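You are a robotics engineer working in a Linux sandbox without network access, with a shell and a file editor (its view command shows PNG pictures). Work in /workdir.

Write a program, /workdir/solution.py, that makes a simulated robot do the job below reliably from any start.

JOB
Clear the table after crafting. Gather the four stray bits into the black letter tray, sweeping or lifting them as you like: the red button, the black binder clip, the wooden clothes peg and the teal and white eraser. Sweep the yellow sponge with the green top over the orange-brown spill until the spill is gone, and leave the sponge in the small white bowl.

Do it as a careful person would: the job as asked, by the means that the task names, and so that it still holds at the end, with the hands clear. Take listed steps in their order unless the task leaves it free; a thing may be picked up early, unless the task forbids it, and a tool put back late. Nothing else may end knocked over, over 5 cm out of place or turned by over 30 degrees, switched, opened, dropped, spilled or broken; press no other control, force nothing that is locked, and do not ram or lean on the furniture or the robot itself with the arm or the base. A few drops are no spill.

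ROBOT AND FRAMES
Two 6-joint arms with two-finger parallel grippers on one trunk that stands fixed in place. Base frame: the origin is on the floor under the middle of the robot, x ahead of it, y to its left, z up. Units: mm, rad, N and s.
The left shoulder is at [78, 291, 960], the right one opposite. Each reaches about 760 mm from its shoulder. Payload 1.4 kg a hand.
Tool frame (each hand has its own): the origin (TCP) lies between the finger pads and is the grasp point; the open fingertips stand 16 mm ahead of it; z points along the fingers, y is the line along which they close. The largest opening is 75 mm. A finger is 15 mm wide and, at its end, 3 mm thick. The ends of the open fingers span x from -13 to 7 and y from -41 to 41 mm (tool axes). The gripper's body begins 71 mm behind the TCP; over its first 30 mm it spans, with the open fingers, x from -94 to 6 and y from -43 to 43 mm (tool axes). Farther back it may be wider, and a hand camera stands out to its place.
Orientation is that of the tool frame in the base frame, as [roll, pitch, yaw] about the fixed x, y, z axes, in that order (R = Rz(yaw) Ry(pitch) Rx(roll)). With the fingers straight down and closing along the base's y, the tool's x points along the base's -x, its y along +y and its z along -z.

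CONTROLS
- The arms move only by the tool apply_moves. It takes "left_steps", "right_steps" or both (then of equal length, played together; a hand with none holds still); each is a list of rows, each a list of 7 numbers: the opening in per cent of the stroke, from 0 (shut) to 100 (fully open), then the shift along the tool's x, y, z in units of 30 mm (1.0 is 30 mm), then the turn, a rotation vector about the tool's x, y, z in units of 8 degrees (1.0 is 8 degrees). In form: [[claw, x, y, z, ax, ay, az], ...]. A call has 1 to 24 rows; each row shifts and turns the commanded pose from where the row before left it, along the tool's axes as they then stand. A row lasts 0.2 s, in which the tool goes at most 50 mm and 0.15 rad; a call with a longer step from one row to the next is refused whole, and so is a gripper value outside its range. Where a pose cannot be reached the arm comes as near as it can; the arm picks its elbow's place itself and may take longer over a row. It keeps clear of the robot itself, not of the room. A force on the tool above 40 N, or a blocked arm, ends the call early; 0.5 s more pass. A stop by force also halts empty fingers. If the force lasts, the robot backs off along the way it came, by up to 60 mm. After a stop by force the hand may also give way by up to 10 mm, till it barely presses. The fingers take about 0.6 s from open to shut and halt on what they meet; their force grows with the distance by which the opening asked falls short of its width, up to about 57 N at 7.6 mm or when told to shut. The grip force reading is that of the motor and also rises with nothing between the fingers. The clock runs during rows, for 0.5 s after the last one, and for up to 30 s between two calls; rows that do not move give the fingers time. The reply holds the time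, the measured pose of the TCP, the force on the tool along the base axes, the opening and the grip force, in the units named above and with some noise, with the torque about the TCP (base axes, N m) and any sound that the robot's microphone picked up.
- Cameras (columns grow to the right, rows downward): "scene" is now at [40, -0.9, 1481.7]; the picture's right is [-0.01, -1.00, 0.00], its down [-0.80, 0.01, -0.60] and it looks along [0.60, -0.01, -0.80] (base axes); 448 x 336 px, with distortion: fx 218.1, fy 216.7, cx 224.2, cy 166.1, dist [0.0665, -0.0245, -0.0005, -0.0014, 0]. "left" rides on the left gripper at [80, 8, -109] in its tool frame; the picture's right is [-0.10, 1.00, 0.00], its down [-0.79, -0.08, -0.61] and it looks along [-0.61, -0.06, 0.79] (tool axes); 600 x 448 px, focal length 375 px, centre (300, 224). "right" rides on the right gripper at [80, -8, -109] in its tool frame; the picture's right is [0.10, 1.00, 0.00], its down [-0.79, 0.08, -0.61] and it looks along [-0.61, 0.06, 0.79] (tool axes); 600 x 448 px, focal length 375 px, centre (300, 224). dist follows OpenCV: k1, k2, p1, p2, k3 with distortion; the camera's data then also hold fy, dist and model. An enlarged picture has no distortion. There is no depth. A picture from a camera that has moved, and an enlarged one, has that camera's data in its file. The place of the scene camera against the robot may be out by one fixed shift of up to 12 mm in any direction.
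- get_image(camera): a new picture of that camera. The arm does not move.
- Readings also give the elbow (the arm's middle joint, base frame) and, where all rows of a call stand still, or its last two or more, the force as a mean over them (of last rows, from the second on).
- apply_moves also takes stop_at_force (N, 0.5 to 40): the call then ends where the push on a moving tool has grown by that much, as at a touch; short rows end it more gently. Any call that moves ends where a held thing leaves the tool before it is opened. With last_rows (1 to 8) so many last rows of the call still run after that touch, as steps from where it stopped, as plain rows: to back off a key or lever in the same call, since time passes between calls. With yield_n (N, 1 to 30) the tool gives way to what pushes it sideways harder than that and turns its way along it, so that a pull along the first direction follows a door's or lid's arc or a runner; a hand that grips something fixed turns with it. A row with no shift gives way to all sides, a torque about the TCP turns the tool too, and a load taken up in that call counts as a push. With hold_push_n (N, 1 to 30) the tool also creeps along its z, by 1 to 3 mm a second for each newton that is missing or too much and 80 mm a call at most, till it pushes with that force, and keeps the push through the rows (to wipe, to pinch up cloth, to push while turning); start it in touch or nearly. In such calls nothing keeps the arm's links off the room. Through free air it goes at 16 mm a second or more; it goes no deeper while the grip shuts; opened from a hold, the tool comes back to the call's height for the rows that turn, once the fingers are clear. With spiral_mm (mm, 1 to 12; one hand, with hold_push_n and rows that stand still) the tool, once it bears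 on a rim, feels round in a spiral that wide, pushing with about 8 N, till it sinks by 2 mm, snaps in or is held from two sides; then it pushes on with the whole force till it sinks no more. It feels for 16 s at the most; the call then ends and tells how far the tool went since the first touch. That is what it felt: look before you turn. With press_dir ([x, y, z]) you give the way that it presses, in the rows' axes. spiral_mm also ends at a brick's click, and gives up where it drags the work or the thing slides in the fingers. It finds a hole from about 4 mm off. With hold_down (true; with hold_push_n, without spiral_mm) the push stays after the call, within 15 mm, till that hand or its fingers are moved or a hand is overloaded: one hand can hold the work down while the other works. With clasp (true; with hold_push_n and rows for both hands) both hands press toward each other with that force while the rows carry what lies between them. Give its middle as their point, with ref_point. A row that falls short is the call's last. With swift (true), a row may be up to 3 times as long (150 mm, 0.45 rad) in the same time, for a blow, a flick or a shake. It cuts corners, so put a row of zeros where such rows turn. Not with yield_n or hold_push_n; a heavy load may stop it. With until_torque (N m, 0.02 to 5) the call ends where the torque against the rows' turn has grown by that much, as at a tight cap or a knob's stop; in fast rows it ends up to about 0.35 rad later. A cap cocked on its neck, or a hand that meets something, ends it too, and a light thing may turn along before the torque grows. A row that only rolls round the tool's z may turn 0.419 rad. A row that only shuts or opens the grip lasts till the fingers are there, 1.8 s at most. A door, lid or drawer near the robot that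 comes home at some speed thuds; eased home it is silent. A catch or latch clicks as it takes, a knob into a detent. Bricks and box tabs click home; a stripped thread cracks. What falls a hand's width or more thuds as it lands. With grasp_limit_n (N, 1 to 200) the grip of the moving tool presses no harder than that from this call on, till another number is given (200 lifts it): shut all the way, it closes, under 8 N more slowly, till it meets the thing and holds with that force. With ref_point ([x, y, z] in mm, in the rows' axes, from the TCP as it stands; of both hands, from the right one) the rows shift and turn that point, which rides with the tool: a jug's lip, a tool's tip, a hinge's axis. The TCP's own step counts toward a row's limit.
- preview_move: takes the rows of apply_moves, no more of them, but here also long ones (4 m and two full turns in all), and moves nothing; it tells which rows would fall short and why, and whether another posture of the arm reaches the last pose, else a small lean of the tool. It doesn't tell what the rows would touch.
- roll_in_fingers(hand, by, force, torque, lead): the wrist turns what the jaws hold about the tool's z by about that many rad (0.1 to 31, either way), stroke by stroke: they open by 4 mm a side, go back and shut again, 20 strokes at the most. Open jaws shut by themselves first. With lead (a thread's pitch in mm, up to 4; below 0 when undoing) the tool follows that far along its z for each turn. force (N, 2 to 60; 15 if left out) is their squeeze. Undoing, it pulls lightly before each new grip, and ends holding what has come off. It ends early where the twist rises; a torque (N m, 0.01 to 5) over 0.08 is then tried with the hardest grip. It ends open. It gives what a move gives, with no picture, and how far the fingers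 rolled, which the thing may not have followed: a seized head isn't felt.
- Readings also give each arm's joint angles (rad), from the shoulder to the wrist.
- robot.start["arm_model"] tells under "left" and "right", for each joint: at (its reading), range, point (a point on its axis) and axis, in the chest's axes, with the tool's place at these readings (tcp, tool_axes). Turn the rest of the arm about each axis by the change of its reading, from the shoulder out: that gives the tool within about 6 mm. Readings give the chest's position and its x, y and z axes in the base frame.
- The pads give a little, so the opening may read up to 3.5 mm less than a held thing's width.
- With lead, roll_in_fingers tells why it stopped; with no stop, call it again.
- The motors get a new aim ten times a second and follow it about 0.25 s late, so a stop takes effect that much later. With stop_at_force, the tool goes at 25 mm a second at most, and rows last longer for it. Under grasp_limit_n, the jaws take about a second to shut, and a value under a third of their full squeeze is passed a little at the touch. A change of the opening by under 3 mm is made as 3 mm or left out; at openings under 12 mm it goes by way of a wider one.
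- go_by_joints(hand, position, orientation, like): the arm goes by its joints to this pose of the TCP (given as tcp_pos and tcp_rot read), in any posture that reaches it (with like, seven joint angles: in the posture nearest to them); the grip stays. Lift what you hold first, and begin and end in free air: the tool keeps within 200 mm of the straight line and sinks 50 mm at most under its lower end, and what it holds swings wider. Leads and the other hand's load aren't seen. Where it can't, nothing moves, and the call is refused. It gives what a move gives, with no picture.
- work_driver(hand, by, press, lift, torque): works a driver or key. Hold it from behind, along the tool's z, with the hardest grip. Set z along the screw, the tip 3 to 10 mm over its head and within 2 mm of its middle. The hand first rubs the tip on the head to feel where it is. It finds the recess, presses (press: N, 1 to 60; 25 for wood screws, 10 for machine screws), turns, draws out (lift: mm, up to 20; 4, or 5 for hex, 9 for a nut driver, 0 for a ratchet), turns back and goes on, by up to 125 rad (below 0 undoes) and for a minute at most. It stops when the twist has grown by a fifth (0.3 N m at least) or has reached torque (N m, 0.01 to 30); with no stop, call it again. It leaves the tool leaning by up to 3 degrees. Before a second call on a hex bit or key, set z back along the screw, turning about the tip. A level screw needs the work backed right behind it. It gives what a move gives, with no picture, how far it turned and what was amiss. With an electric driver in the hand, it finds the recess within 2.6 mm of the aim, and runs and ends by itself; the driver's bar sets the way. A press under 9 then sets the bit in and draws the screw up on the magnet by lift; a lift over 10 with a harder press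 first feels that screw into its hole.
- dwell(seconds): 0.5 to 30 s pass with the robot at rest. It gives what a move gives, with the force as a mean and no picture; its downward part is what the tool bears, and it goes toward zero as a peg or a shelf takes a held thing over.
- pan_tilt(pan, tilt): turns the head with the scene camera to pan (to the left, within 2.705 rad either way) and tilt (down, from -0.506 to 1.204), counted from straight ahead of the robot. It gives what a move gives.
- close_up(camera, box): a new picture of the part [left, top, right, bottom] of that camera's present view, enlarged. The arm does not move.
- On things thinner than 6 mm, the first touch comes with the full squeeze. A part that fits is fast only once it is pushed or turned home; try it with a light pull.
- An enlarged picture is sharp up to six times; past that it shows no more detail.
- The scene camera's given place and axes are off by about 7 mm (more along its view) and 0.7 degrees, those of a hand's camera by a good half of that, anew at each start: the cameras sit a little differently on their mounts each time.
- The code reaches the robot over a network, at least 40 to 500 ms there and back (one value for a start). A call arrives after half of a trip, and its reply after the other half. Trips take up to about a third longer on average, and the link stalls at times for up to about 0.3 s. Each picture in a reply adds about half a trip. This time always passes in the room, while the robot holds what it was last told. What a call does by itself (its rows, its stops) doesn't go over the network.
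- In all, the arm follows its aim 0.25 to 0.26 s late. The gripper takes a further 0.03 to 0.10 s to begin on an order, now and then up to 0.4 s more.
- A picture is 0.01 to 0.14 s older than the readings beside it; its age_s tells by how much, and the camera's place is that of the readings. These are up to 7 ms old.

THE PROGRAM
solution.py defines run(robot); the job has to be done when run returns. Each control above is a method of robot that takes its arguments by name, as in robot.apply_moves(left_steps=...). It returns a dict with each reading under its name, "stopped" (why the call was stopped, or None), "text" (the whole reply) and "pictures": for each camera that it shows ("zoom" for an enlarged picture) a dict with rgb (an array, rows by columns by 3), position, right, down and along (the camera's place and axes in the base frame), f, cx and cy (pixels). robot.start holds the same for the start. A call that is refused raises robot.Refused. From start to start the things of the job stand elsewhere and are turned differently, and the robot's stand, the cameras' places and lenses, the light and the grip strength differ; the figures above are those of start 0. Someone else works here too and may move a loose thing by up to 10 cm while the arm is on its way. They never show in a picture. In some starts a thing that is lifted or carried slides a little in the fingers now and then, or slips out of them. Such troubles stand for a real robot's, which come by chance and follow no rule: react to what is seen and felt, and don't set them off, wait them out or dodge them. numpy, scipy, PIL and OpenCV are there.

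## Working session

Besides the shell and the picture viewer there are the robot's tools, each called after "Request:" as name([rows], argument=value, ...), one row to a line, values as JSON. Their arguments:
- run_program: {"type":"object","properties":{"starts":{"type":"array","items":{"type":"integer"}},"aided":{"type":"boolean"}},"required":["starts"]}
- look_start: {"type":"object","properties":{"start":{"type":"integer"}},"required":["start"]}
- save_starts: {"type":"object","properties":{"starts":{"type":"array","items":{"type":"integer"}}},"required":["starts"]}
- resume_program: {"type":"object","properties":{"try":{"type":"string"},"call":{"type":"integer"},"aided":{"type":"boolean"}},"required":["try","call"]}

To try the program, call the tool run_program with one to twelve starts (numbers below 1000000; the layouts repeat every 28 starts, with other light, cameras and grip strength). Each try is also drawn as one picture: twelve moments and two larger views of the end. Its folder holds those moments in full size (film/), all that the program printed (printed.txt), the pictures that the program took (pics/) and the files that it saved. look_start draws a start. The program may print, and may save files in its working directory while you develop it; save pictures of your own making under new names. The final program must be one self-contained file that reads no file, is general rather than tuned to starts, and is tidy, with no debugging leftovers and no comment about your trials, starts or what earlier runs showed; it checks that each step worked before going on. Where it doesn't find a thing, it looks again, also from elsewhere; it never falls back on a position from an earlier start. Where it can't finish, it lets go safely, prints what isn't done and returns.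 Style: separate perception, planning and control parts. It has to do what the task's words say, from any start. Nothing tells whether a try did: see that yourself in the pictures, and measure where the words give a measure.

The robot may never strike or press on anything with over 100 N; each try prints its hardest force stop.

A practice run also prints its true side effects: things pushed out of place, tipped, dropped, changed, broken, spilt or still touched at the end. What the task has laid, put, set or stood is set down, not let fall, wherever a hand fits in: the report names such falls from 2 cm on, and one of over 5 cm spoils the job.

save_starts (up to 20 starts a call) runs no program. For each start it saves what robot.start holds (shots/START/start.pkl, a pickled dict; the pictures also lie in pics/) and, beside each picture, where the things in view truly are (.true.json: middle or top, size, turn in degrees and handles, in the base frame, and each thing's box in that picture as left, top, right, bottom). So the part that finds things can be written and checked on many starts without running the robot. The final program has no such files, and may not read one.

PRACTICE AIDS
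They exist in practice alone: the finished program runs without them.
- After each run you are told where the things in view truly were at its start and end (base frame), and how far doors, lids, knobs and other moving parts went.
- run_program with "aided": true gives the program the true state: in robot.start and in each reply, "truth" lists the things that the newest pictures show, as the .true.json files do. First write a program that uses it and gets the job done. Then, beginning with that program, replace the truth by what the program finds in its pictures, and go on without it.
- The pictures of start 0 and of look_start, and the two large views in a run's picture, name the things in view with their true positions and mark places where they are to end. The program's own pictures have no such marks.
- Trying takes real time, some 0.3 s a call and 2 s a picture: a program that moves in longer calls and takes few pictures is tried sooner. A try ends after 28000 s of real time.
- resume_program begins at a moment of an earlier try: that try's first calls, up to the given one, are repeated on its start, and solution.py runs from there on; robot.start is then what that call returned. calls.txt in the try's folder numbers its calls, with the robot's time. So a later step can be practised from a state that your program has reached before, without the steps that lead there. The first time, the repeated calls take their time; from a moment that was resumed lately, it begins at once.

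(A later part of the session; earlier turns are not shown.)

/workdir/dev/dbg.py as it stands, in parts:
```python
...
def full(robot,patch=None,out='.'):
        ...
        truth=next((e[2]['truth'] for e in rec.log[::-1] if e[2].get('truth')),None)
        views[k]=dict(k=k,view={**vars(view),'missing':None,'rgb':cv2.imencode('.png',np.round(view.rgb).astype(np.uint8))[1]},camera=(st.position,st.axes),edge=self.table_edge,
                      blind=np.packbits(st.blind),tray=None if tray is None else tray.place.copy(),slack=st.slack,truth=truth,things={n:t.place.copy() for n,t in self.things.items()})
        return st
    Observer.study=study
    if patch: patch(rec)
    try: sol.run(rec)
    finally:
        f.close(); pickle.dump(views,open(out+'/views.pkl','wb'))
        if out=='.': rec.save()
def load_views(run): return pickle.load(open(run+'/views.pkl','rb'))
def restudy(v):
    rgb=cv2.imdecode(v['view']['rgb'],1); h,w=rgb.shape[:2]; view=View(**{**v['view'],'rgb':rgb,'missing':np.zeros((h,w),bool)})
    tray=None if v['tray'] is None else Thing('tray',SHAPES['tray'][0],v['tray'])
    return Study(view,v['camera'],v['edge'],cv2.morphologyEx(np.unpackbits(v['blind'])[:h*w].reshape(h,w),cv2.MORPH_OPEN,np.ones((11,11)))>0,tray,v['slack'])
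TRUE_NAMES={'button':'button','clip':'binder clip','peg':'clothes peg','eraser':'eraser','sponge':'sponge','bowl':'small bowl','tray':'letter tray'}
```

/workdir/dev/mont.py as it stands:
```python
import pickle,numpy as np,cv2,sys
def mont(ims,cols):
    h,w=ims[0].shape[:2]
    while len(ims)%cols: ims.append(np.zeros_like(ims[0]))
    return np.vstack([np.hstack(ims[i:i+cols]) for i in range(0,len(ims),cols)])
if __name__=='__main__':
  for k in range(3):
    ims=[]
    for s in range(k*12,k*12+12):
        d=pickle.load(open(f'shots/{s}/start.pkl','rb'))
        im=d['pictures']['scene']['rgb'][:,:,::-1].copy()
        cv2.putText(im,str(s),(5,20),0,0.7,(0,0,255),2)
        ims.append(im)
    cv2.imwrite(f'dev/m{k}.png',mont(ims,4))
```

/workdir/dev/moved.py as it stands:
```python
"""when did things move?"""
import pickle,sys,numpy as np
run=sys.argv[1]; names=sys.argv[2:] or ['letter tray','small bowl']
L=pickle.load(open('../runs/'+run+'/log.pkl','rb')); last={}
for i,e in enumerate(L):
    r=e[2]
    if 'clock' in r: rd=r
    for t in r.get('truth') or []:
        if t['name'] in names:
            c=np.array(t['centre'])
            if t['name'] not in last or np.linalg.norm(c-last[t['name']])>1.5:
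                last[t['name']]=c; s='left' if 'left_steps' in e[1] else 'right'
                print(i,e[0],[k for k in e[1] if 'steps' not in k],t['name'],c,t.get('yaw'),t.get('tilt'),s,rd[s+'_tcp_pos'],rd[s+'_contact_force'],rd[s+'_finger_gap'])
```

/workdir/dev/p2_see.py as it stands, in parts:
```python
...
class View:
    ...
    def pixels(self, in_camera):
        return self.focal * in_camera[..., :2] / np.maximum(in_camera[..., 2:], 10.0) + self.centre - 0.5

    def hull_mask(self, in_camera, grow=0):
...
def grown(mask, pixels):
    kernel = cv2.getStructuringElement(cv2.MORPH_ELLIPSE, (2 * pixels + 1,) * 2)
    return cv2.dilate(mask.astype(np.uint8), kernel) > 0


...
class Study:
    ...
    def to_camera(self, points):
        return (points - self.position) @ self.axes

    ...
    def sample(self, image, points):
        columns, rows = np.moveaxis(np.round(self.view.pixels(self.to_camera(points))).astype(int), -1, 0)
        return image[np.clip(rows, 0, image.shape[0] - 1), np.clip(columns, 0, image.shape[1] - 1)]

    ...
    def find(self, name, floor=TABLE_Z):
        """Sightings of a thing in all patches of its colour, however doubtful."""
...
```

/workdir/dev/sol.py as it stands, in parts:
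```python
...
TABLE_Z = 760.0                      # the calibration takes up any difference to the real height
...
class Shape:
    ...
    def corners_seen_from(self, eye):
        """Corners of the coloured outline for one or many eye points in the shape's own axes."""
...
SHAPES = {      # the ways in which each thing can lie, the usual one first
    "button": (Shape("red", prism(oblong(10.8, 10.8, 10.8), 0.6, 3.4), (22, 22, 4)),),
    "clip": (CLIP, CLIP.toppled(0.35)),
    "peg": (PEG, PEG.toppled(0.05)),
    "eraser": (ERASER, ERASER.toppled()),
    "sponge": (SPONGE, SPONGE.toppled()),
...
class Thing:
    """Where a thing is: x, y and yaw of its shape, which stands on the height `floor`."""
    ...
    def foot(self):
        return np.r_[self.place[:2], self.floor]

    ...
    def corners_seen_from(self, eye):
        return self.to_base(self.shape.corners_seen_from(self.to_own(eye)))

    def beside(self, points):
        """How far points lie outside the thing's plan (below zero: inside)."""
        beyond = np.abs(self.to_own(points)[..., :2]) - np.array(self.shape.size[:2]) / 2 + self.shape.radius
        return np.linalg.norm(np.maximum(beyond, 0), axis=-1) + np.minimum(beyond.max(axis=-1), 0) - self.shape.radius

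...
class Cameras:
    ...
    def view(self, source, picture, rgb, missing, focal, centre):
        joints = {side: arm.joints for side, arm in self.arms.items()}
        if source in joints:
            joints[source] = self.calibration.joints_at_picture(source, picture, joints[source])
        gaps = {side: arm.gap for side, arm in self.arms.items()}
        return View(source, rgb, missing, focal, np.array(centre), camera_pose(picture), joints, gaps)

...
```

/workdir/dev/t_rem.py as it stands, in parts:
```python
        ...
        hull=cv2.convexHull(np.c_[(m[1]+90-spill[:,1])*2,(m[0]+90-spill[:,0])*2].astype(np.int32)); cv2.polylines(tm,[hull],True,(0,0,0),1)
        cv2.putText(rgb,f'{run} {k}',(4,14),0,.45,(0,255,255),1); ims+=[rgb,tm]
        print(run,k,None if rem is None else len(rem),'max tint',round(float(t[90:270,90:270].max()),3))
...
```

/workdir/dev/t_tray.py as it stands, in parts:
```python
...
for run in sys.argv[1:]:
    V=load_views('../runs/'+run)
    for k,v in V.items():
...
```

Request:
run_program(starts=[26,12,18], aided=true)

```text
start 26: the program ran to its end; ended at 744 s after 436 calls; force stops 0; side effects: none; picture: runs/019_start26/film.png
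truly, at the start (base frame, mm): button middle [446.0, 181.0, 762.0], turned 163.0 degrees; letter tray middle [440.0, -50.0, 792.0], turned -90.0 degrees; binder clip middle [432.0, 86.0, 772.0], turned 176.0 degrees; clothes peg middle [501.0, 292.0, 765.0], turned -36.0 degrees; eraser middle [309.0, 291.0, 766.0], turned 97.0 degrees; sponge middle [326.0, -458.0, 776.0]; small bowl middle [518.0, -472.0, 783.0], turned -117.0 degrees; clothes peg jaw middle [509.0, 297.0, 765.0], turned to -0.0 degrees (shut 0.0, open 22.0); binder clip jaw middle [425.0, 76.0, 772.0], turned to -0.0 degrees (shut 0.0, open 40.0)
truly, at the end (base frame, mm): letter tray middle [435.0, -61.0, 792.0], turned -91.0 degrees; clothes peg middle [367.0, -23.0, 769.0], turned -52.0 degrees; eraser middle [344.0, -85.0, 770.0], turned -157.0 degrees; sponge middle [520.0, -469.0, 817.0]; small bowl middle [518.0, -472.0, 783.0], turned -117.0 degrees
truly, parts that move: clothes peg jaw turns from 0 (shut) to 22 (open) degrees: -0 at the start, -0 to -0 on the way, -0 at the end; binder clip jaw turns from 0 (shut) to 40 (open) degrees: -0 at the start, -0 to 4.5 on the way, -0 at the end; glue gun switch slides from 0 (shut) to 8 (open) mm: 0 at the start, 0 to 0 on the way, 0 at the end; loaded glue stick slides from 0 (shut) to 50 (open) mm: 0 at the start, 0 to 0 on the way, 0 at the end; glue gun trigger slides from 0 (shut) to 12 (open) mm: -0 at the start, -0 to -0 on the way, -0 at the end
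[103] Setback: the clip is not where it was seen.
[121] Setback: the fingers have missed the eraser.
[142] Setback: the fingers have missed the eraser.
[200] Setback: the fingers have missed the eraser.
[221] Setback: the fingers have missed the eraser.
[242] Setback: the fingers have missed the eraser.
[378] Setback: the fingers have missed the eraser.
[398] Setback: the fingers have missed the eraser.

start 12: the program ran to its end; ended at 726 s after 348 calls; force stops 0; side effects: none; picture: runs/019_start12/film.png
truly, at the start (base frame, mm): button middle [384.0, 258.0, 762.0], turned -129.0 degrees; letter tray middle [490.0, 50.0, 792.0], turned -90.0 degrees; binder clip middle [495.0, 290.0, 772.0], turned 30.0 degrees; clothes peg middle [503.0, 232.0, 765.0], turned 150.0 degrees; eraser middle [481.0, 349.0, 766.0], turned 89.0 degrees; sponge middle [479.0, -386.0, 776.0]; small bowl middle [560.0, -270.0, 783.0], turned -90.0 degrees; clothes peg jaw middle [495.0, 227.0, 765.0], turned to -0.0 degrees (shut 0.0, open 22.0); binder clip jaw middle [495.0, 302.0, 772.0], turned to -0.0 degrees (shut 0.0, open 40.0)
truly, at the end (base frame, mm): letter tray middle [486.0, 50.0, 792.0], turned -90.0 degrees; binder clip middle [397.0, -23.0, 776.0], turned 59.0 degrees; eraser middle [428.0, 68.0, 770.0], turned -2.0 degrees; sponge middle [556.0, -270.0, 821.0]; small bowl middle [560.0, -270.0, 783.0], turned -90.0 degrees
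truly, parts that move: clothes peg jaw turns from 0 (shut) to 22 (open) degrees: -0 at the start, -0 to -0 on the way, -0 at the end; binder clip jaw turns from 0 (shut) to 40 (open) degrees: -0 at the start, -0 to -0 on the way, -0 at the end; glue gun switch slides from 0 (shut) to 8 (open) mm: 0 at the start, 0 to 0 on the way, 0 at the end; loaded glue stick slides from 0 (shut) to 50 (open) mm: 0 at the start, 0 to 0 on the way, 0 at the end; glue gun trigger slides from 0 (shut) to 12 (open) mm: -0 at the start, -0 to -0 on the way, -0 at the end

start 18: the program ran to its end; ended at 677 s after 403 calls; force stops 0; side effects: none; picture: runs/019_start18/film.png
truly, at the start (base frame, mm): button middle [315.0, 241.0, 762.0], turned -107.0 degrees; letter tray middle [440.0, 50.0, 792.0], turned -90.0 degrees; binder clip middle [494.0, 204.0, 772.0], turned -16.0 degrees; clothes peg middle [525.0, 271.0, 765.0], turned 48.0 degrees; eraser middle [372.0, 289.0, 766.0], turned -47.0 degrees; sponge middle [328.0, -346.0, 776.0]; small bowl middle [495.0, -385.0, 783.0], turned -169.0 degrees; binder clip jaw middle [502.0, 212.0, 772.0], turned to -0.0 degrees (shut 0.0, open 40.0); clothes peg jaw middle [522.0, 280.0, 765.0], turned to -0.0 degrees (shut 0.0, open 22.0)
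truly, at the end (base frame, mm): button middle [382.0, 187.0, 762.0], turned -114.0 degrees; letter tray middle [441.0, 47.0, 792.0], turned -90.0 degrees; clothes peg middle [443.0, 4.0, 769.0], turned 47.0 degrees; eraser middle [430.0, 87.0, 770.0], turned -48.0 degrees; sponge middle [498.0, -381.0, 822.0]; small bowl middle [495.0, -385.0, 783.0], turned -169.0 degrees
truly, parts that move: binder clip jaw turns from 0 (shut) to 40 (open) degrees: -0 at the start, -0 to -0 on the way, -0 at the end; clothes peg jaw turns from 0 (shut) to 22 (open) degrees: -0 at the start, -0 to -0 on the way, -0 at the end; glue gun switch slides from 0 (shut) to 8 (open) mm: 0 at the start, 0 to 0 on the way, 0 at the end; loaded glue stick slides from 0 (shut) to 50 (open) mm: 0 at the start, 0 to 0 on the way, 0 at the end; glue gun trigger slides from 0 (shut) to 12 (open) mm: -0 at the start, -0 to -0 on the way, -0 at the end
[57] Setback: the button is not where it was seen.
[77] Setback: the fingers have missed the clip.
[169] Setback: the button is not where it was seen.
[183] Setback: the button is not where it was seen.
[199] Setback: the button is not where it was seen.
[213] Setback: the button is not where it was seen.
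[337] Setback: the button is not where it was seen.
[353] Setback: the button is not where it was seen.
[367] Setback: the button is not where it was seen.
[381] Setback: the button is not where it was seen.
[395] Setback: the button is not where it was seen.
[403] Not done: the button is not in the tray.
```

```bash
cd /workdir; sed -n '11,75p' runs/019_start26/trace.txt | cut -c1-200; cd dev; python moved.py 019_start26 eraser 'letter tray' | cut -c1-170 | head -50
```

```text
[46] survey []
      {'tray': [444.0, -52.0], 'bowl': [521.0, -474.0], 'button': [449.0, 179.0], 'clip': [437.0, 75.0], 'peg': [507.0, 295.0], 'eraser': [312.0, 290.0], 'sponge': [329.0, -459.0]} in tray [] False
[49] gather ['button']
[49] make_room ['button']
  open_to t=83.3 tipz 99.4  F [-4.6, 1.9, -0.1] gap 39.9 grip 0.1 
  settle t=88.5 tipz 13.6 err(tool) [ 0.7 -0.2  0.3] rot [-0.   0.2  0. ] F [-3.1, 2.5, 2.0] gap 39.9 grip 0.0 
  touch_down t=92.9 tipz 2.8  F [1.3, 1.0, 5.1] gap 39.9 grip 0.1 
  shut t=96.1 tipz 2.5  F [-1.2, -0.2, 5.0] gap 20.5 grip 15.7 
  touch_down t=114.5 tipz 8.9  F [-0.1, -0.1, 5.5] gap 20.5 grip 16.0 
  open_to t=116.3 tipz 9.5  F [2.9, -3.1, 3.3] gap 34.6 grip 0.1 
[72] gather ['peg']
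[72] make_room ['peg']
  open_to t=125.8 tipz 100.0  F [-5.8, 0.2, -0.6] gap 34.6 grip 0.1 
  open_to t=128.3 tipz 96.4  F [-3.9, -1.0, 0.8] gap 34.6 grip 0.0 
  settle t=138.3 tipz 15.1 err(tool) [ 2.  -1.   4.8] rot [0.3 0.4 0.2] F [2.4, 1.0, 1.4] gap 34.6 grip 0.0 
  touch_down t=142.7 tipz 2.6  F [2.4, -0.4, 3.7] gap 34.6 grip 0.0 
  shut t=145.8 tipz 2.7  F [4.1, -0.6, 5.1] gap 11.9 grip 22.0 
  touch_down t=160.9 tipz 10.2  F [0.5, -1.3, 3.5] gap 11.9 grip 21.0 
  open_to t=162.8 tipz 10.8  F [5.4, -6.1, 2.1] gap 26.1 grip 0.0 
[100] gather ['clip']
[100] make_room ['clip']
  open_to t=172.0 tipz 98.6  F [-0.5, 0.2, -0.4] gap 45.9 grip 0.1 
[103] Setback: the clip is not where it was seen.
  open_to t=173.2 tipz 98.5  F [-0.3, -0.7, 0.0] gap 52.1 grip 0.1 
  open_to t=174.2 tipz 98.5  F [0.4, 0.4, -0.7] gap 74.9 grip 0.2 
[106] survey []
      {'tray': [439.0, -53.0], 'bowl': [521.0, -474.0], 'clip': [437.0, 76.0], 'eraser': [312.0, 290.0], 'sponge': [329.0, -459.0]} in tray ['button', 'peg'] False
[109] gather ['eraser']
[109] make_room ['eraser']
  open_to t=188.3 tipz 96.6  F [-0.1, 0.4, 1.0] gap 47.9 grip 0.1 
  settle t=191.3 tipz 22.3 err(tool) [ 0.2  0.4 -0.4] rot [-0.2 -0.2  0.3] F [1.4, 0.2, 1.1] gap 44.9 grip 0.0 
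  touch_down t=198.9 tipz -0.8  F [0.1, 0.5, 5.1] gap 44.9 grip 0.1 
  shut t=206.0 tipz -0.7  F [-3.0, 0.1, 5.1] gap 42.2 grip 17.1 
[121] Setback: the fingers have missed the eraser.
  open_to t=207.4 tipz -0.3  F [-0.5, -0.6, 1.6] gap 48.2 grip 0.1 
  open_to t=211.1 tipz 94.8  F [1.4, 0.1, -1.1] gap 74.9 grip 0.1 
[126] survey []
      {'tray': [439.0, -53.0], 'bowl': [521.0, -474.0], 'clip': [437.0, 77.0], 'eraser': [312.0, 290.0], 'sponge': [329.0, -459.0]} in tray ['button', 'peg'] False
[129] gather ['eraser']
[129] make_room ['eraser']
  open_to t=226.8 tipz 95.7  F [0.7, 0.4, 0.2] gap 46.2 grip 0.0 
  settle t=231.0 tipz 21.6 err(tool) [-0.5  0.4  0.1] rot [-0.5 -0.2 -0.3] F [0.2, 0.1, 2.2] gap 46.2 grip 0.0 
  touch_down t=238.7 tipz -0.8  F [-0.6, 0.3, 5.1] gap 46.2 grip 0.1 
  shut t=245.4 tipz -0.9  F [0.6, 0.8, 5.5] gap 42.9 grip 18.1 
[142] Setback: the fingers have missed the eraser.
  open_to t=246.2 tipz -0.5  F [-3.0, 0.2, 5.5] gap 48.8 grip 0.1 
  open_to t=250.1 tipz 95.2  F [-0.8, 1.7, -2.0] gap 74.9 grip 0.1 
[147] survey []
      {'tray': [438.0, -53.0], 'bowl': [521.0, -474.0], 'clip': [437.0, 77.0], 'eraser': [312.0, 290.0], 'sponge': [329.0, -459.0]} in tray ['button', 'peg'] False
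[150] gather ['clip']
[150] make_room ['clip']
  open_to t=263.2 tipz 98.3  F [-3.6, 1.2, 0.1] gap 74.9 grip 0.1 
[159] survey []
      {'tray': [437.0, -64.0], 'bowl': [521.0, -474.0], 'clip': [437.0, 75.0], 'eraser': [312.0, 290.0], 'sponge': [329.0, -459.0]} in tray ['button', 'peg'] False
  open_to t=286.7 tipz 97.1  F [-1.2, 1.1, -0.1] gap 36.0 grip 0.0 
  settle t=294.2 tipz 35.2 err(tool) [-0.9 -0.4  0.1] rot [ 0.   0.2 -0.1] F [-4.4, 3.3, 1.6] gap 36.0 grip 0.1 
  touch_down t=299.9 tipz 3.1  F [-0.7, 0.5, 4.3] gap 36.0 grip 0.1 
  shut t=302.5 tipz 3.5  F [-0.8, 2.1, 4.0] gap 23.8 grip 11.0 
  touch_down t=316.5 tipz 11.2  F [1.4, -0.3, 6.0] gap 23.8 grip 10.8 
  open_to t=318.4 tipz 11.1  F [-1.1, 1.0, 3.6] gap 37.6 grip 0.0 
[187] gather ['eraser']
[187] make_room ['eraser']
  open_to t=327.2 tipz 98.2  F [3.2, -1.5, -1.1] gap 45.5 grip 0.1 
  settle t=331.7 tipz 22.0 err(tool) [ 1.4  0.3 -0.1] rot [-0.3 -0.1  0.2] F [1.2, 1.2, 2.0] gap 45.5 grip 0.0 
  touch_down t=339.2 tipz -0.5  F [-1.8, 0.0, 5.3] gap 45.5 grip 0.0 
0 start [] letter tray [440. -50. 792.] -90.0 0 right [289.4, -164.5, 1016.2] [-0.1, -0.1, -0.2] 74.9
0 start [] eraser [309. 291. 766.] 97.0 0 right [289.4, -164.5, 1016.2] [-0.1, -0.1, -0.2] 74.9
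70 apply_moves [] letter tray [438. -50. 792.] -90.0 0 left [434.9, 1.5, 782.9] [2.9, -3.1, 3.3] 34.6
98 apply_moves [] letter tray [436. -51. 792.] -90.0 0 left [384.0, -25.1, 783.3] [5.4, -6.1, 2.1] 26.1
155 apply_moves [] letter tray [435. -62. 792.] -91.0 0 left [433.1, 61.7, 806.8] [-4.4, 3.6, 0.4] 74.9
421 apply_moves [] eraser [307. 291. 852.] 97.0 1 left [309.1, 287.0, 861.7] [-0.5, 1.2, -2.1] 21.4
422 apply_moves [] eraser [306. 290. 861.] 97.0 1 left [308.8, 286.2, 871.3] [-0.2, -0.5, -3.4] 21.4
423 apply_moves [] eraser [350. -81. 856.] -157.0 4 left [349.9, -82.4, 873.7] [-3.6, 6.6, -0.9] 21.4
424 apply_moves [] eraser [347. -84. 851.] -157.0 4 left [347.2, -85.6, 869.2] [5.7, -4.5, 2.1] 21.4
426 apply_moves ['hold_push_n', 'press_dir'] eraser [345. -84. 779.] -157.0 4 left [345.3, -86.0, 796.7] [0.6, -0.6, 1.0] 21.4
427 apply_moves ['hold_push_n', 'press_dir'] eraser [345. -84. 772.] -157.0 4 left [344.9, -86.6, 789.5] [1.2, -0.6, 3.1] 21.4
430 apply_moves [] eraser [344. -85. 770.] -158.0 0 left [343.8, -86.2, 785.4] [-0.4, 1.0, 2.2] 35.3
```

```bash
cd /workdir; sed -n '11,40p' runs/019_start18/trace.txt | cut -c1-200; cd dev; python moved.py 019_start18 button 'binder clip' | cut -c1-170 | head -20
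```

```text
[46] survey []
      {'tray': [434.0, 48.0], 'bowl': [486.0, -384.0], 'button': [311.0, 240.0], 'clip': [489.0, 210.0], 'peg': [520.0, 275.0], 'eraser': [369.0, 289.0], 'sponge': [320.0, -344.0]} in tray [] False
[49] gather ['button']
[49] make_room ['button']
  open_to t=89.1 tipz 95.6  F [-2.4, 1.1, -0.3] gap 40.2 grip 0.1 
  settle t=96.5 tipz 14.4 err(tool) [ 1.2  0.5 -0.5] rot [-0.2  0.3  0.2] F [2.0, 1.0, 1.8] gap 40.2 grip 0.0 
[57] Setback: the button is not where it was seen.
  open_to t=97.6 tipz 14.4  F [1.0, -0.1, 1.7] gap 46.0 grip 0.0 
  open_to t=101.2 tipz 94.8  F [-0.4, -0.3, -1.3] gap 74.9 grip 0.0 
[62] survey []
      {'tray': [434.0, 49.0], 'bowl': [486.0, -384.0], 'button': [378.0, 186.0], 'clip': [489.0, 210.0], 'peg': [520.0, 275.0], 'eraser': [369.0, 289.0], 'sponge': [320.0, -344.0]} in tray [] False
[65] gather ['clip']
[65] make_room ['clip']
  open_to t=113.9 tipz 98.0  F [-5.9, 0.5, -1.2] gap 35.9 grip 0.1 
  settle t=119.6 tipz 35.4 err(tool) [ 0.4  0.6 -0.6] rot [ 0.2 -0.1 -0. ] F [-3.4, 0.6, 1.2] gap 35.9 grip 0.1 
  touch_down t=125.5 tipz 0.4  F [-1.7, 1.1, 5.6] gap 35.9 grip 0.0 
  shut t=129.4 tipz 0.8  F [-0.6, 1.3, 4.0] gap 0.0 grip 0.1 
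[77] Setback: the fingers have missed the clip.
  open_to t=130.4 tipz 0.3  F [0.5, -0.9, 4.7] gap 35.9 grip 0.1 
  open_to t=134.2 tipz 84.6  F [3.5, -0.3, -0.2] gap 74.9 grip 0.1 
[82] survey []
      {'tray': [434.0, 48.0], 'bowl': [486.0, -384.0], 'button': [378.0, 186.0], 'clip': [415.0, 229.0], 'peg': [520.0, 275.0], 'eraser': [369.0, 289.0], 'sponge': [320.0, -344.0]} in tray [] False
[85] gather ['peg']
[85] make_room ['peg']
  open_to t=149.7 tipz 97.1  F [-0.4, 0.2, -0.3] gap 37.4 grip 0.1 
  settle t=160.0 tipz 18.6 err(tool) [2.  1.  1.4] rot [-0.1  0.5 -0.2] F [0.6, 0.8, 1.0] gap 37.4 grip 0.0 
  touch_down t=164.9 tipz 0.8  F [-1.4, 1.3, 4.4] gap 37.4 grip 0.5 
  shut t=168.5 tipz 0.4  F [-5.1, 0.8, 4.5] gap 12.5 grip 17.3 
  touch_down t=184.2 tipz 5.7  F [-2.5, 1.9, 4.3] gap 12.5 grip 16.8 
  open_to t=186.1 tipz 5.8  F [1.2, -0.2, 3.4] gap 26.1 grip 0.0 
0 start [] button [315. 241. 762.] -107.0 0 right [256.6, -94.5, 1016.6] [-0.6, 0.2, -0.1] 74.9
0 start [] binder clip [494. 204. 772.] -16.0 0 right [256.6, -94.5, 1016.6] [-0.6, 0.2, -0.1] 74.9
53 apply_moves [] button [382. 187. 762.] -114.0 0 left [323.7, 237.8, 791.4] [-0.5, 1.3, 2.7] 40.2
76 apply_moves ['grasp_limit_n'] binder clip [418. 230. 761.] 126.0 90 left [508.3, 205.6, 778.8] [-1.3, 0.3, 3.6] 0.0
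148 apply_moves [] binder clip [406. 234. 837.] 125.0 91 left [406.7, 234.3, 859.3] [0.6, -0.9, -2.5] 25.0
149 apply_moves [] binder clip [406. 234. 849.] 125.0 91 left [406.7, 234.3, 871.3] [-1.8, -0.4, -2.7] 25.0
150 apply_moves [] binder clip [502.  69. 863.] -175.0 91 left [499.5, 59.5, 886.4] [-6.7, 3.3, -1.0] 25.0
151 apply_moves [] binder clip [497.  68. 852.] -175.0 90 left [495.1, 58.4, 874.7] [-7.4, 4.7, -0.8] 25.0
153 apply_moves ['hold_push_n', 'press_dir'] binder clip [504.  61. 782.] -175.0 90 left [501.2, 50.8, 804.2] [-0.9, 0.8, 2.4] 25.0
154 apply_moves ['hold_push_n', 'press_dir'] binder clip [505.  60. 771.] -175.0 90 left [502.2, 49.9, 793.3] [1.5, -1.4, 2.1] 25.0
155 apply_moves ['hold_push_n', 'press_dir'] binder clip [505.  60. 765.] -175.0 90 left [502.4, 49.6, 787.6] [-1.1, 0.6, 3.5] 25.0
```

```bash
cd /workdir/dev; python - <<'E'
from dbg import *
from mont import mont
ims=[]
for run,ks,name in (('019_start18',(169,183,199),'button'),('019_start26',(103,),'clip'),('019_start18',(68,72),'clip')):
    V=load_views('../runs/'+run)
    for k in ks:
        k=min((j for j in V if V[j]['view']['source']!='scene'),key=lambda j:abs(j-k)); v=V[k]; st=restudy(v)
        im=np.ascontiguousarray(st.view.rgb[...,::-1]).astype(np.uint8)
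        for m,c in ((st.blind,(0,0,255)),(st.tray,(255,0,0))):
            cs,_=cv2.findContours(m.astype(np.uint8),cv2.RETR_LIST,cv2.CHAIN_APPROX_SIMPLE); cv2.drawContours(im,cs,-1,c,1)
        p=st.view.pixels(st.to_camera(np.r_[v['things'][name][:2],TABLE_Z])); cv2.drawMarker(im,tuple(int(a) for a in p),(0,255,0),cv2.MARKER_CROSS,10)
        print(run,k,[(s.thing.place,round(s.doubt,2),s.trusted.sum()) for s in st.find(name)])
        cv2.putText(im,f'{run} {k}',(4,14),0,.45,(0,255,255),1); ims.append(im)
cv2.imwrite('v.png',mont(ims,3))
E
```

```text
019_start18 169 []
019_start18 183 []
019_start18 199 []
019_start26 103 [(array([686.2,  19.1,   5.5]), np.float64(4.74), np.int64(24))]
019_start18 68 [(array([509.4, 257.7,   3.4]), np.float64(3.75), np.int64(24)), (array([500.7, 251.8,   6. ]), np.float64(4.89), np.int64(24)), (array([491.8, 208.8,   6. ]), np.float64(0.35), np.int64(24)), (array([512.6, 208.5,   4. ]), np.float64(0.89), np.int64(24)), (array([681.3, 116.2,   1. ]), np.float64(4.18), np.int64(24)), (array([695.1, 122.7,   5.3]), np.float64(3.15), np.int64(24)), (array([492. , 208.1,   6. ]), np.float64(0.13), np.int64(24)), (array([511.5, 208.4,   4.1]), np.float64(1.34), np.int64(24)), (array([491.9, 208.4,   6. ]), np.float64(0.25), np.int64(24)), (array([511.6, 208.6,   4.1]), np.float64(1.53), np.int64(24))]
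019_start18 72 [(array([508.8, 259.8,   3.7]), np.float64(3.18), np.int64(24)), (array([501. , 253.2,   6.1]), np.float64(4.13), np.int64(24)), (array([492. , 208.2,   6. ]), np.float64(0.08), np.int64(24)), (array([512.1, 208.8,   4.2]), np.float64(1.05), np.int64(24)), (array([492.3, 208.3,   6. ]), np.float64(-0.09), np.int64(24)), (array([513.9, 209.2,   4. ]), np.float64(1.32), np.int64(24)), (array([492.2, 208.3,   6. ]), np.float64(0.02), np.int64(24)), (array([512.4, 209. ,   4.1]), np.float64(1.41), np.int64(24)), (array([ 726.7, -415.5,    0.9]), np.float64(3.07), np.int64(12))]
```

View /workdir/dev/v.png

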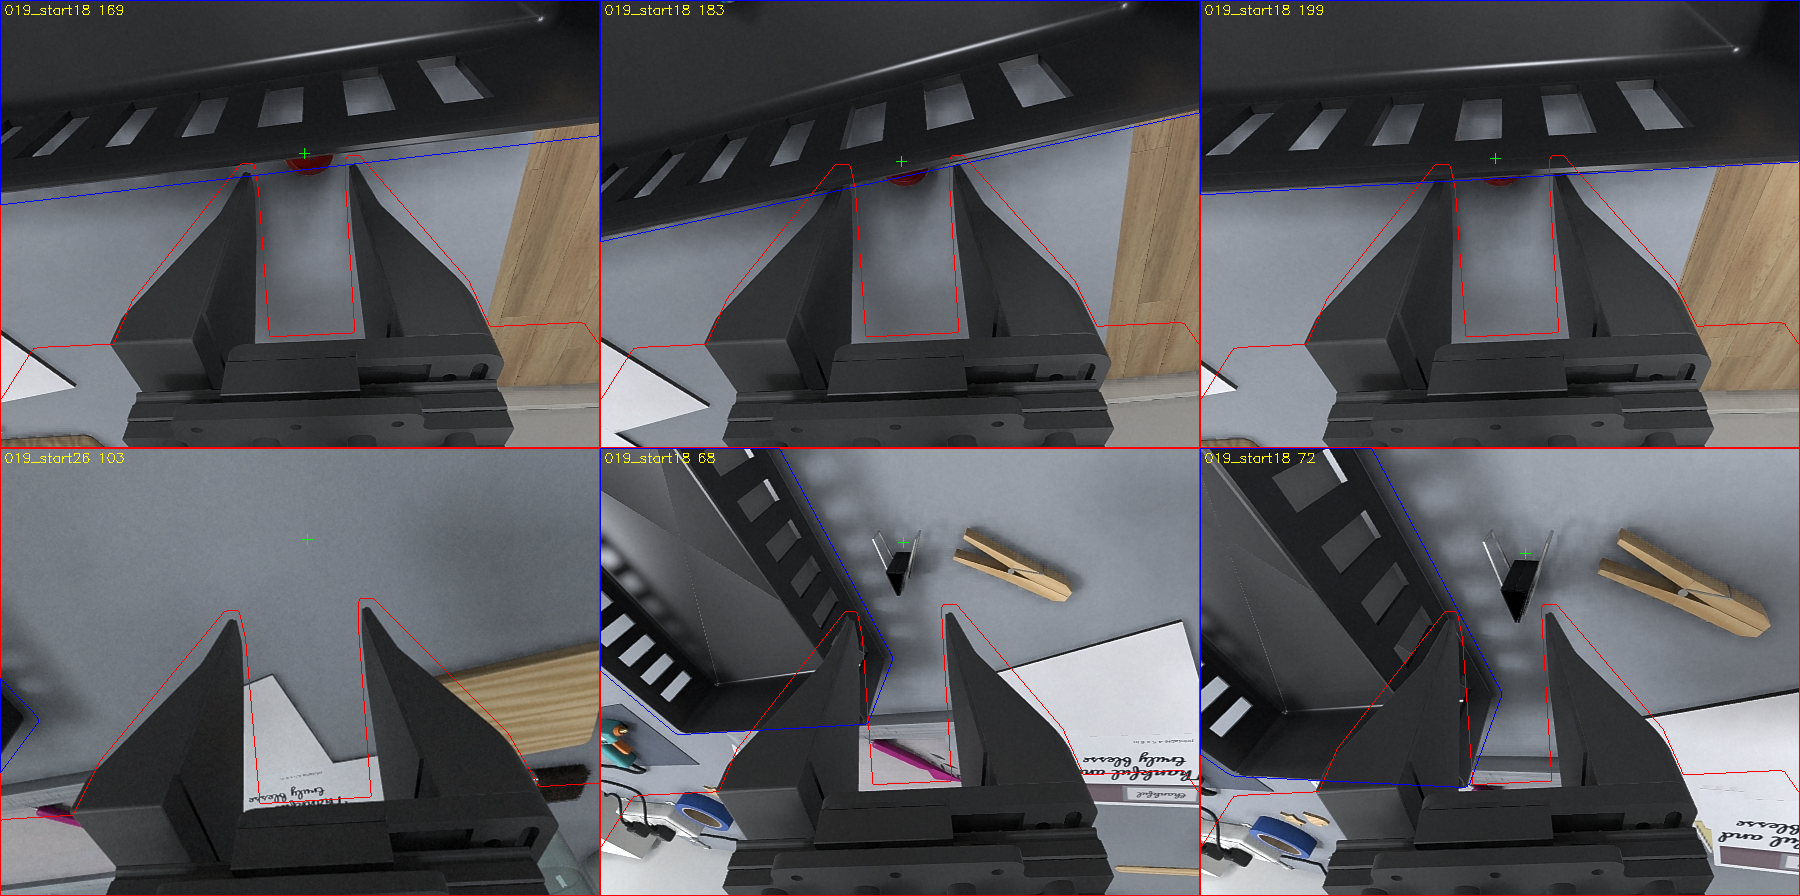

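```bash
cd /workdir/dev; python - <<'E'
from dbg import *
V=load_views('../runs/019_start26')
for k in V:
    if 45<k<104: print(k,V[k]['view']['source'],V[k]['things'].get('clip'))
E
cat t_clip.py
```

```text
46 scene [441.3  77.2   3. ]
49 scene [437.3  75.2   3. ]
52 left [437.2  75.5   3. ]
55 left [437.2  75.5   3. ]
64 scene [437.2  75.5   3. ]
75 left [437.2  75.5   3. ]
78 left [502.1 306.8   3. ]
84 left [483.3 313.    5.8]
93 scene [497.7 307.6   3. ]
103 left [497.7 307.6   3. ]
from dbg import *
import sys
name=sys.argv[1]; ims=[]
for spec in sys.argv[2:]:
    r,ks=spec.split(':'); V=load_views('../runs/'+r)
    for k in map(int,ks.split(',')):
        v=V[k]; st=restudy(v); F=sorted(st.find(name),key=lambda s:s.doubt)
        print(r,k,[(SHAPES[name].index(s.thing.shape),round(float(s.doubt),2),int(s.trusted.sum()),*np.round(s.thing.place*[1,1,57.3]).astype(int).tolist()) for s in F[:4]])
        if not F: continue
        t=F[0].thing; p=st.view.pixels(st.to_camera(t.middle)); h=int(t.shape.size[0]*0.8*st.view.focal/F[0].depth); z=150/h
        M=np.array([[z,0,150-z*p[0]],[0,z,150-z*p[1]]]); im=cv2.warpAffine(st.view.rgb,M,(300,300),flags=cv2.INTER_CUBIC)
        P=lambda x:np.round((st.view.pixels(st.to_camera(x))-p)*z+150).astype(np.int32)
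        cv2.polylines(im,[cv2.convexHull(P(t.corners_seen_from(st.position)))],True,(255,0,0),1)
        if t.shape.marks is not None:
            for q in P(t.to_base(t.shape.marks)): cv2.circle(im,tuple(q.tolist()),1,(255,255,0),-1)
        cv2.putText(im,str(k),(4,16),0,0.5,(255,255,0),1); ims.append(im)
from mont import mont
cv2.imwrite('v.png',mont(ims,6)[...,::-1])
```

```bash
cd /workdir/dev; python t_clip.py clip 019_start26:75,78,84,52,55 019_start18:72
```

```text
019_start26 75 [(0, 0.9, 24, 502, 307, 173), (0, 1.13, 24, 482, 313, 329), (1, 1.99, 24, 499, 312, 216), (1, 2.73, 24, 493, 314, 281)]
019_start26 78 [(1, 0.56, 11, 423, 84, 273), (0, 1.02, 24, 483, 313, 330), (0, 1.22, 24, 481, 313, 330), (1, 1.95, 24, 499, 313, 218)]
019_start26 84 [(0, 1.2, 24, 498, 308, 173), (0, 1.22, 24, 526, 293, 150), (0, 1.7, 24, 502, 305, 174), (1, 1.99, 13, 615, 365, 327)]
019_start26 52 [(0, 0.18, 15, 437, 76, 180), (0, 0.26, 19, 437, 76, 179), (0, 0.61, 11, 566, 67, 273), (1, 1.01, 11, 572, 63, 266)]
019_start26 55 [(0, 0.91, 15, 418, 74, 20), (1, 1.06, 15, 432, 79, 257), (1, 2.11, 24, 495, 280, 80), (0, 3.67, 24, 500, 278, 156)]
019_start18 72 [(0, -0.09, 24, 492, 208, 344), (0, 0.02, 24, 492, 208, 344), (0, 0.08, 24, 492, 208, 344), (1, 1.05, 24, 512, 209, 239)]
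```

View /workdir/dev/v.png

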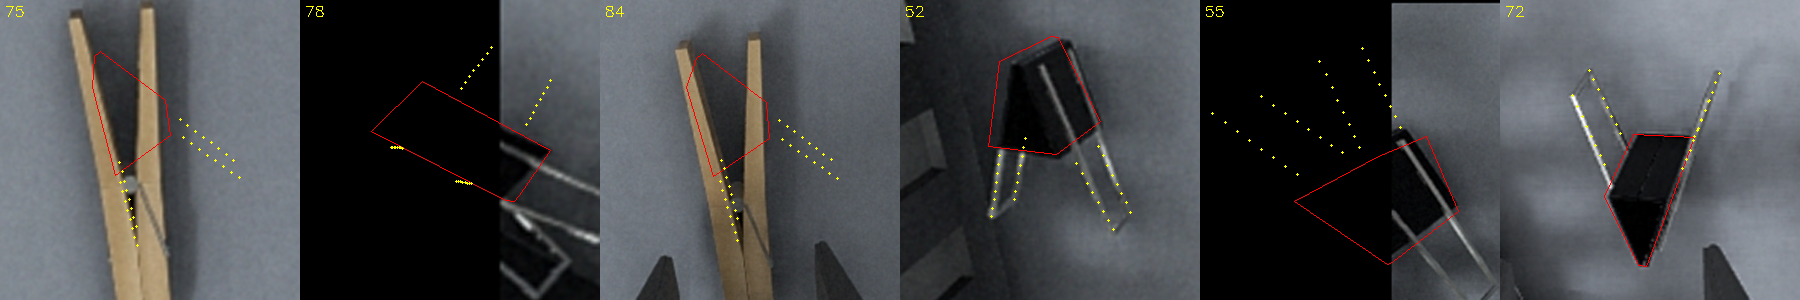

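```bash
cd /workdir/dev; cat > t_reg.py <<'E'
"""t_reg.py name run... : false sightings (doubt<1.5) and true ones over saved views"""
from dbg import *
import glob,os
names=sys.argv[1].split(','); runs=[r for a in sys.argv[2:] for r in sorted(glob.glob('../runs/'+a+'*')) if os.path.exists(r+'/views.pkl')]
G={n:[] for n in names}
for run in runs:
    try: V=load_views(run)
    except Exception as e: print(run,'unreadable'); continue
    last={}; seen=0
    for k,v in V.items():
        for t in v['truth'] or []: last[t['name']]=t
        if v['tray'] is None: continue
        if v['view']['source']=='scene':
            key=tuple(np.round(np.concatenate([last[TRUE_NAMES[n]]['centre'] for n in names if TRUE_NAMES[n] in last]+[[len(v['blind'])]])))
            if key==seen: continue
            seen=key
        st=restudy(v); tray=Thing('tray',SHAPES['tray'][0],v['tray'])
        for n in names:
            t=last.get(TRUE_NAMES[n])
            if t is None: continue
            c=np.array(t['centre']); F=[s for s in st.find(n) if s.doubt<1.5]; tol=25 if v['slack']<.05 else 45
            good=[s for s in F if np.linalg.norm(s.thing.foot[:2]-c[:2])<tol]
            dark=lambda s: float(np.percentile(st.light[st.view.hull_mask(st.to_camera(s.thing.corners_seen_from(st.position)))],20))
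            if c[2]>800 and n!='sponge': continue
            bad=[s for s in F if not any(s is g for g in good) and s.doubt<1.1]
            if bad:
                s=min(bad,key=lambda s:s.doubt); print('FALSE',run[8:],k,v['view']['source'],n,s.thing.place[:2].round(),round(s.doubt,2),s.trusted.sum(),'dark',round(dark(s),2),'true',c[:2],'alsogood' if good else '')
            p=st.view.pixels(st.to_camera(c)); h,w=st.blind.shape
            vis=30<p[0]<w-30 and 30<p[1]<h-30 and not st.sample(grown(st.blind|st.tray,3),c)
            if good: s=min(good,key=lambda s:s.doubt); G[n].append((s.doubt,dark(s),v['view']['source']=='scene'))
            elif vis: print('MISS',run[8:],k,v['view']['source'],n,c,t.get('tilt'),'beside tray',round(float(tray.beside(c))))
for n,g in G.items():
    g=np.array(g)
    for sc in (0,1):
        h=g[g[:,2]==sc]; print(n,'scene' if sc else 'hand',len(h),'doubt pct',np.round(np.percentile(h[:,0],[50,90,98,100]),2).tolist(),'dark',np.round(np.percentile(h[:,1],[50,90,98,100]),2).tolist())
E
time python t_reg.py clip 017 018 019
```

```text
FALSE 017_start1 7 scene clip [509. 106.] 1.09 24 dark 0.42 true [455. 271.] alsogood
FALSE 017_start1 9 left clip [511. 104.] 0.85 24 dark 0.36 true [455. 271.] alsogood
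FALSE 017_start1 13 left clip [795.  92.] 0.86 11 dark 0.4 true [455. 271.] 
MISS 017_start1 15 left clip [455. 271. 772.] 0 beside tray 240
FALSE 017_start1 17 left clip [510. 110.] 0.82 24 dark 0.35 true [455. 271.] alsogood
FALSE 017_start1 92 scene clip [517. 111.] 0.69 24 dark 0.43 true [455. 271.] alsogood
FALSE 017_start1 426 scene clip [ 689. -409.] 0.81 16 dark 0.22 true [455. 271.] 
FALSE 017_start1 451 left clip [790. 113.] 0.68 11 dark 0.39 true [455. 271.] 
FALSE 017_start1 458 right clip [ 592. -361.] 0.73 13 dark 0.23 true [455. 271.] 
FALSE 017_start1 460 right clip [ 557. -332.] 0.64 15 dark 0.41 true [455. 271.] 
FALSE 017_start1 462 right clip [ 779. -166.] 0.59 12 dark 0.48 true [455. 271.] 
FALSE 017_start1 476 left clip [790. 254.] 0.39 20 dark 0.44 true [455. 271.] 
FALSE 017_start1 483 right clip [ 689. -390.] 0.99 12 dark 0.38 true [455. 271.] 
FALSE 017_start1 485 right clip [ 670. -382.] 0.72 14 dark 0.23 true [455. 271.] 
FALSE 017_start1 490 right clip [ 780. -165.] 0.54 12 dark 0.48 true [455. 271.] 
FALSE 017_start1 506 left clip [791. 255.] 0.21 17 dark 0.44 true [455. 271.] 
FALSE 017_start1 515 right clip [ 562. -350.] 0.71 16 dark 0.44 true [455. 271.] 
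FALSE 017_start1 517 right clip [ 778. -165.] 0.58 12 dark 0.48 true [455. 271.] 
FALSE 017_start3 73 scene clip [ 675. -339.] 0.82 12 dark 0.38 true [356. 204.] 
FALSE 017_start3 102 left clip [584. 147.] 1.01 12 dark 0.45 true [416. 247.] 
FALSE 017_start3 274 scene clip [ 675. -490.] 1.07 24 dark 0.42 true [416. 247.] alsogood
FALSE 017_start3 288 right clip [ 691. -343.] 0.75 24 dark 0.27 true [416. 247.] 
FALSE 017_start3 297 left clip [798. 160.] 0.82 12 dark 0.52 true [416. 247.] 
FALSE 017_start3 299 left clip [ 743. -116.] 1.07 12 dark 0.39 true [416. 247.] 
FALSE 017_start3 322 left clip [745. 161.] 0.88 12 dark 0.49 true [416. 247.] 
FALSE 017_start3 326 right clip [ 674. -487.] 1.1 24 dark 0.41 true [416. 247.] 
FALSE 018_start20 35 right clip [ 531. -325.] 1.05 24 dark 0.37 true [548. 267.] 
FALSE 018_start20 55 left clip [472. 250.] 0.89 24 dark 0.43 true [548. 267.] 
FALSE 018_start20 108 scene clip [440. 138.] 1.07 13 dark 0.36 true [550. 241.] alsogood
FALSE 018_start20 117 left clip [446. 164.] 1.03 12 dark 0.23 true [550. 241.] alsogood
FALSE 018_start20 137 left clip [425. 168.] 0.93 24 dark 0.48 true [550. 241.] alsogood
FALSE 018_start20 141 left clip [518. 238.] 0.2 12 dark 0.16 true [550. 241.] 
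FALSE 018_start24 9 left clip [567.  70.] 0.59 12 dark 0.22 true [488. 164.] alsogood
FALSE 018_start24 18 left clip [555.  99.] 0.97 13 dark 0.36 true [488. 164.] alsogood
FALSE 018_start24 72 scene clip [ 673. -403.] 0.72 12 dark 0.27 true [488. 164.] 
FALSE 018_start24 124 scene clip [ 673. -403.] 0.69 12 dark 0.27 true [399. -70.] 
FALSE 018_start26 11 left clip [680. 113.] 0.89 12 dark 0.36 true [432.  86.] 
FALSE 018_start26 63 scene clip [ 630. -394.] 0.69 11 dark 0.26 true [432.  86.] 
FALSE 018_start26 156 scene clip [ 630. -394.] 0.69 11 dark 0.26 true [432.  86.] 
FALSE 018_start26 322 left clip [ 546. -474.] 0.69 12 dark 0.35 true [432.  86.] alsogood
FALSE 019_start12 7 scene clip [ 794. -443.] 0.2 11 dark 0.31 true [495. 290.] alsogood
FALSE 019_start12 22 left clip [515. 215.] 1.06 24 dark 0.35 true [495. 290.] alsogood
FALSE 019_start12 34 right clip [ 655. -422.] 0.97 13 dark 0.33 true [495. 290.] 
FALSE 019_start12 37 right clip [ 669. -307.] 0.71 15 dark 0.29 true [495. 290.] 
FALSE 019_start12 178 right clip [ 511. -305.] 1.05 14 dark 0.3 true [397. -23.] 
FALSE 019_start18 30 right clip [ 756. -430.] 0.65 12 dark 0.25 true [494. 204.] 
FALSE 019_start26 52 left clip [566.  67.] 0.61 11 dark 0.22 true [432.  86.] alsogood
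FALSE 019_start26 75 left clip [502. 307.] 0.9 24 dark 0.33 true [432.  86.] 
FALSE 019_start26 78 left clip [483. 313.] 1.02 24 dark 0.31 true [432.  86.] alsogood
clip hand 110 doubt pct [0.11, 0.41, 0.67, 0.91] dark [0.07, 0.13, 0.18, 0.24]
clip scene 21 doubt pct [0.39, 0.51, 0.8, 0.95] dark [0.13, 0.16, 0.18, 0.2]
real	0m47.729s
user	0m47.691s
sys	0m0.500s
```

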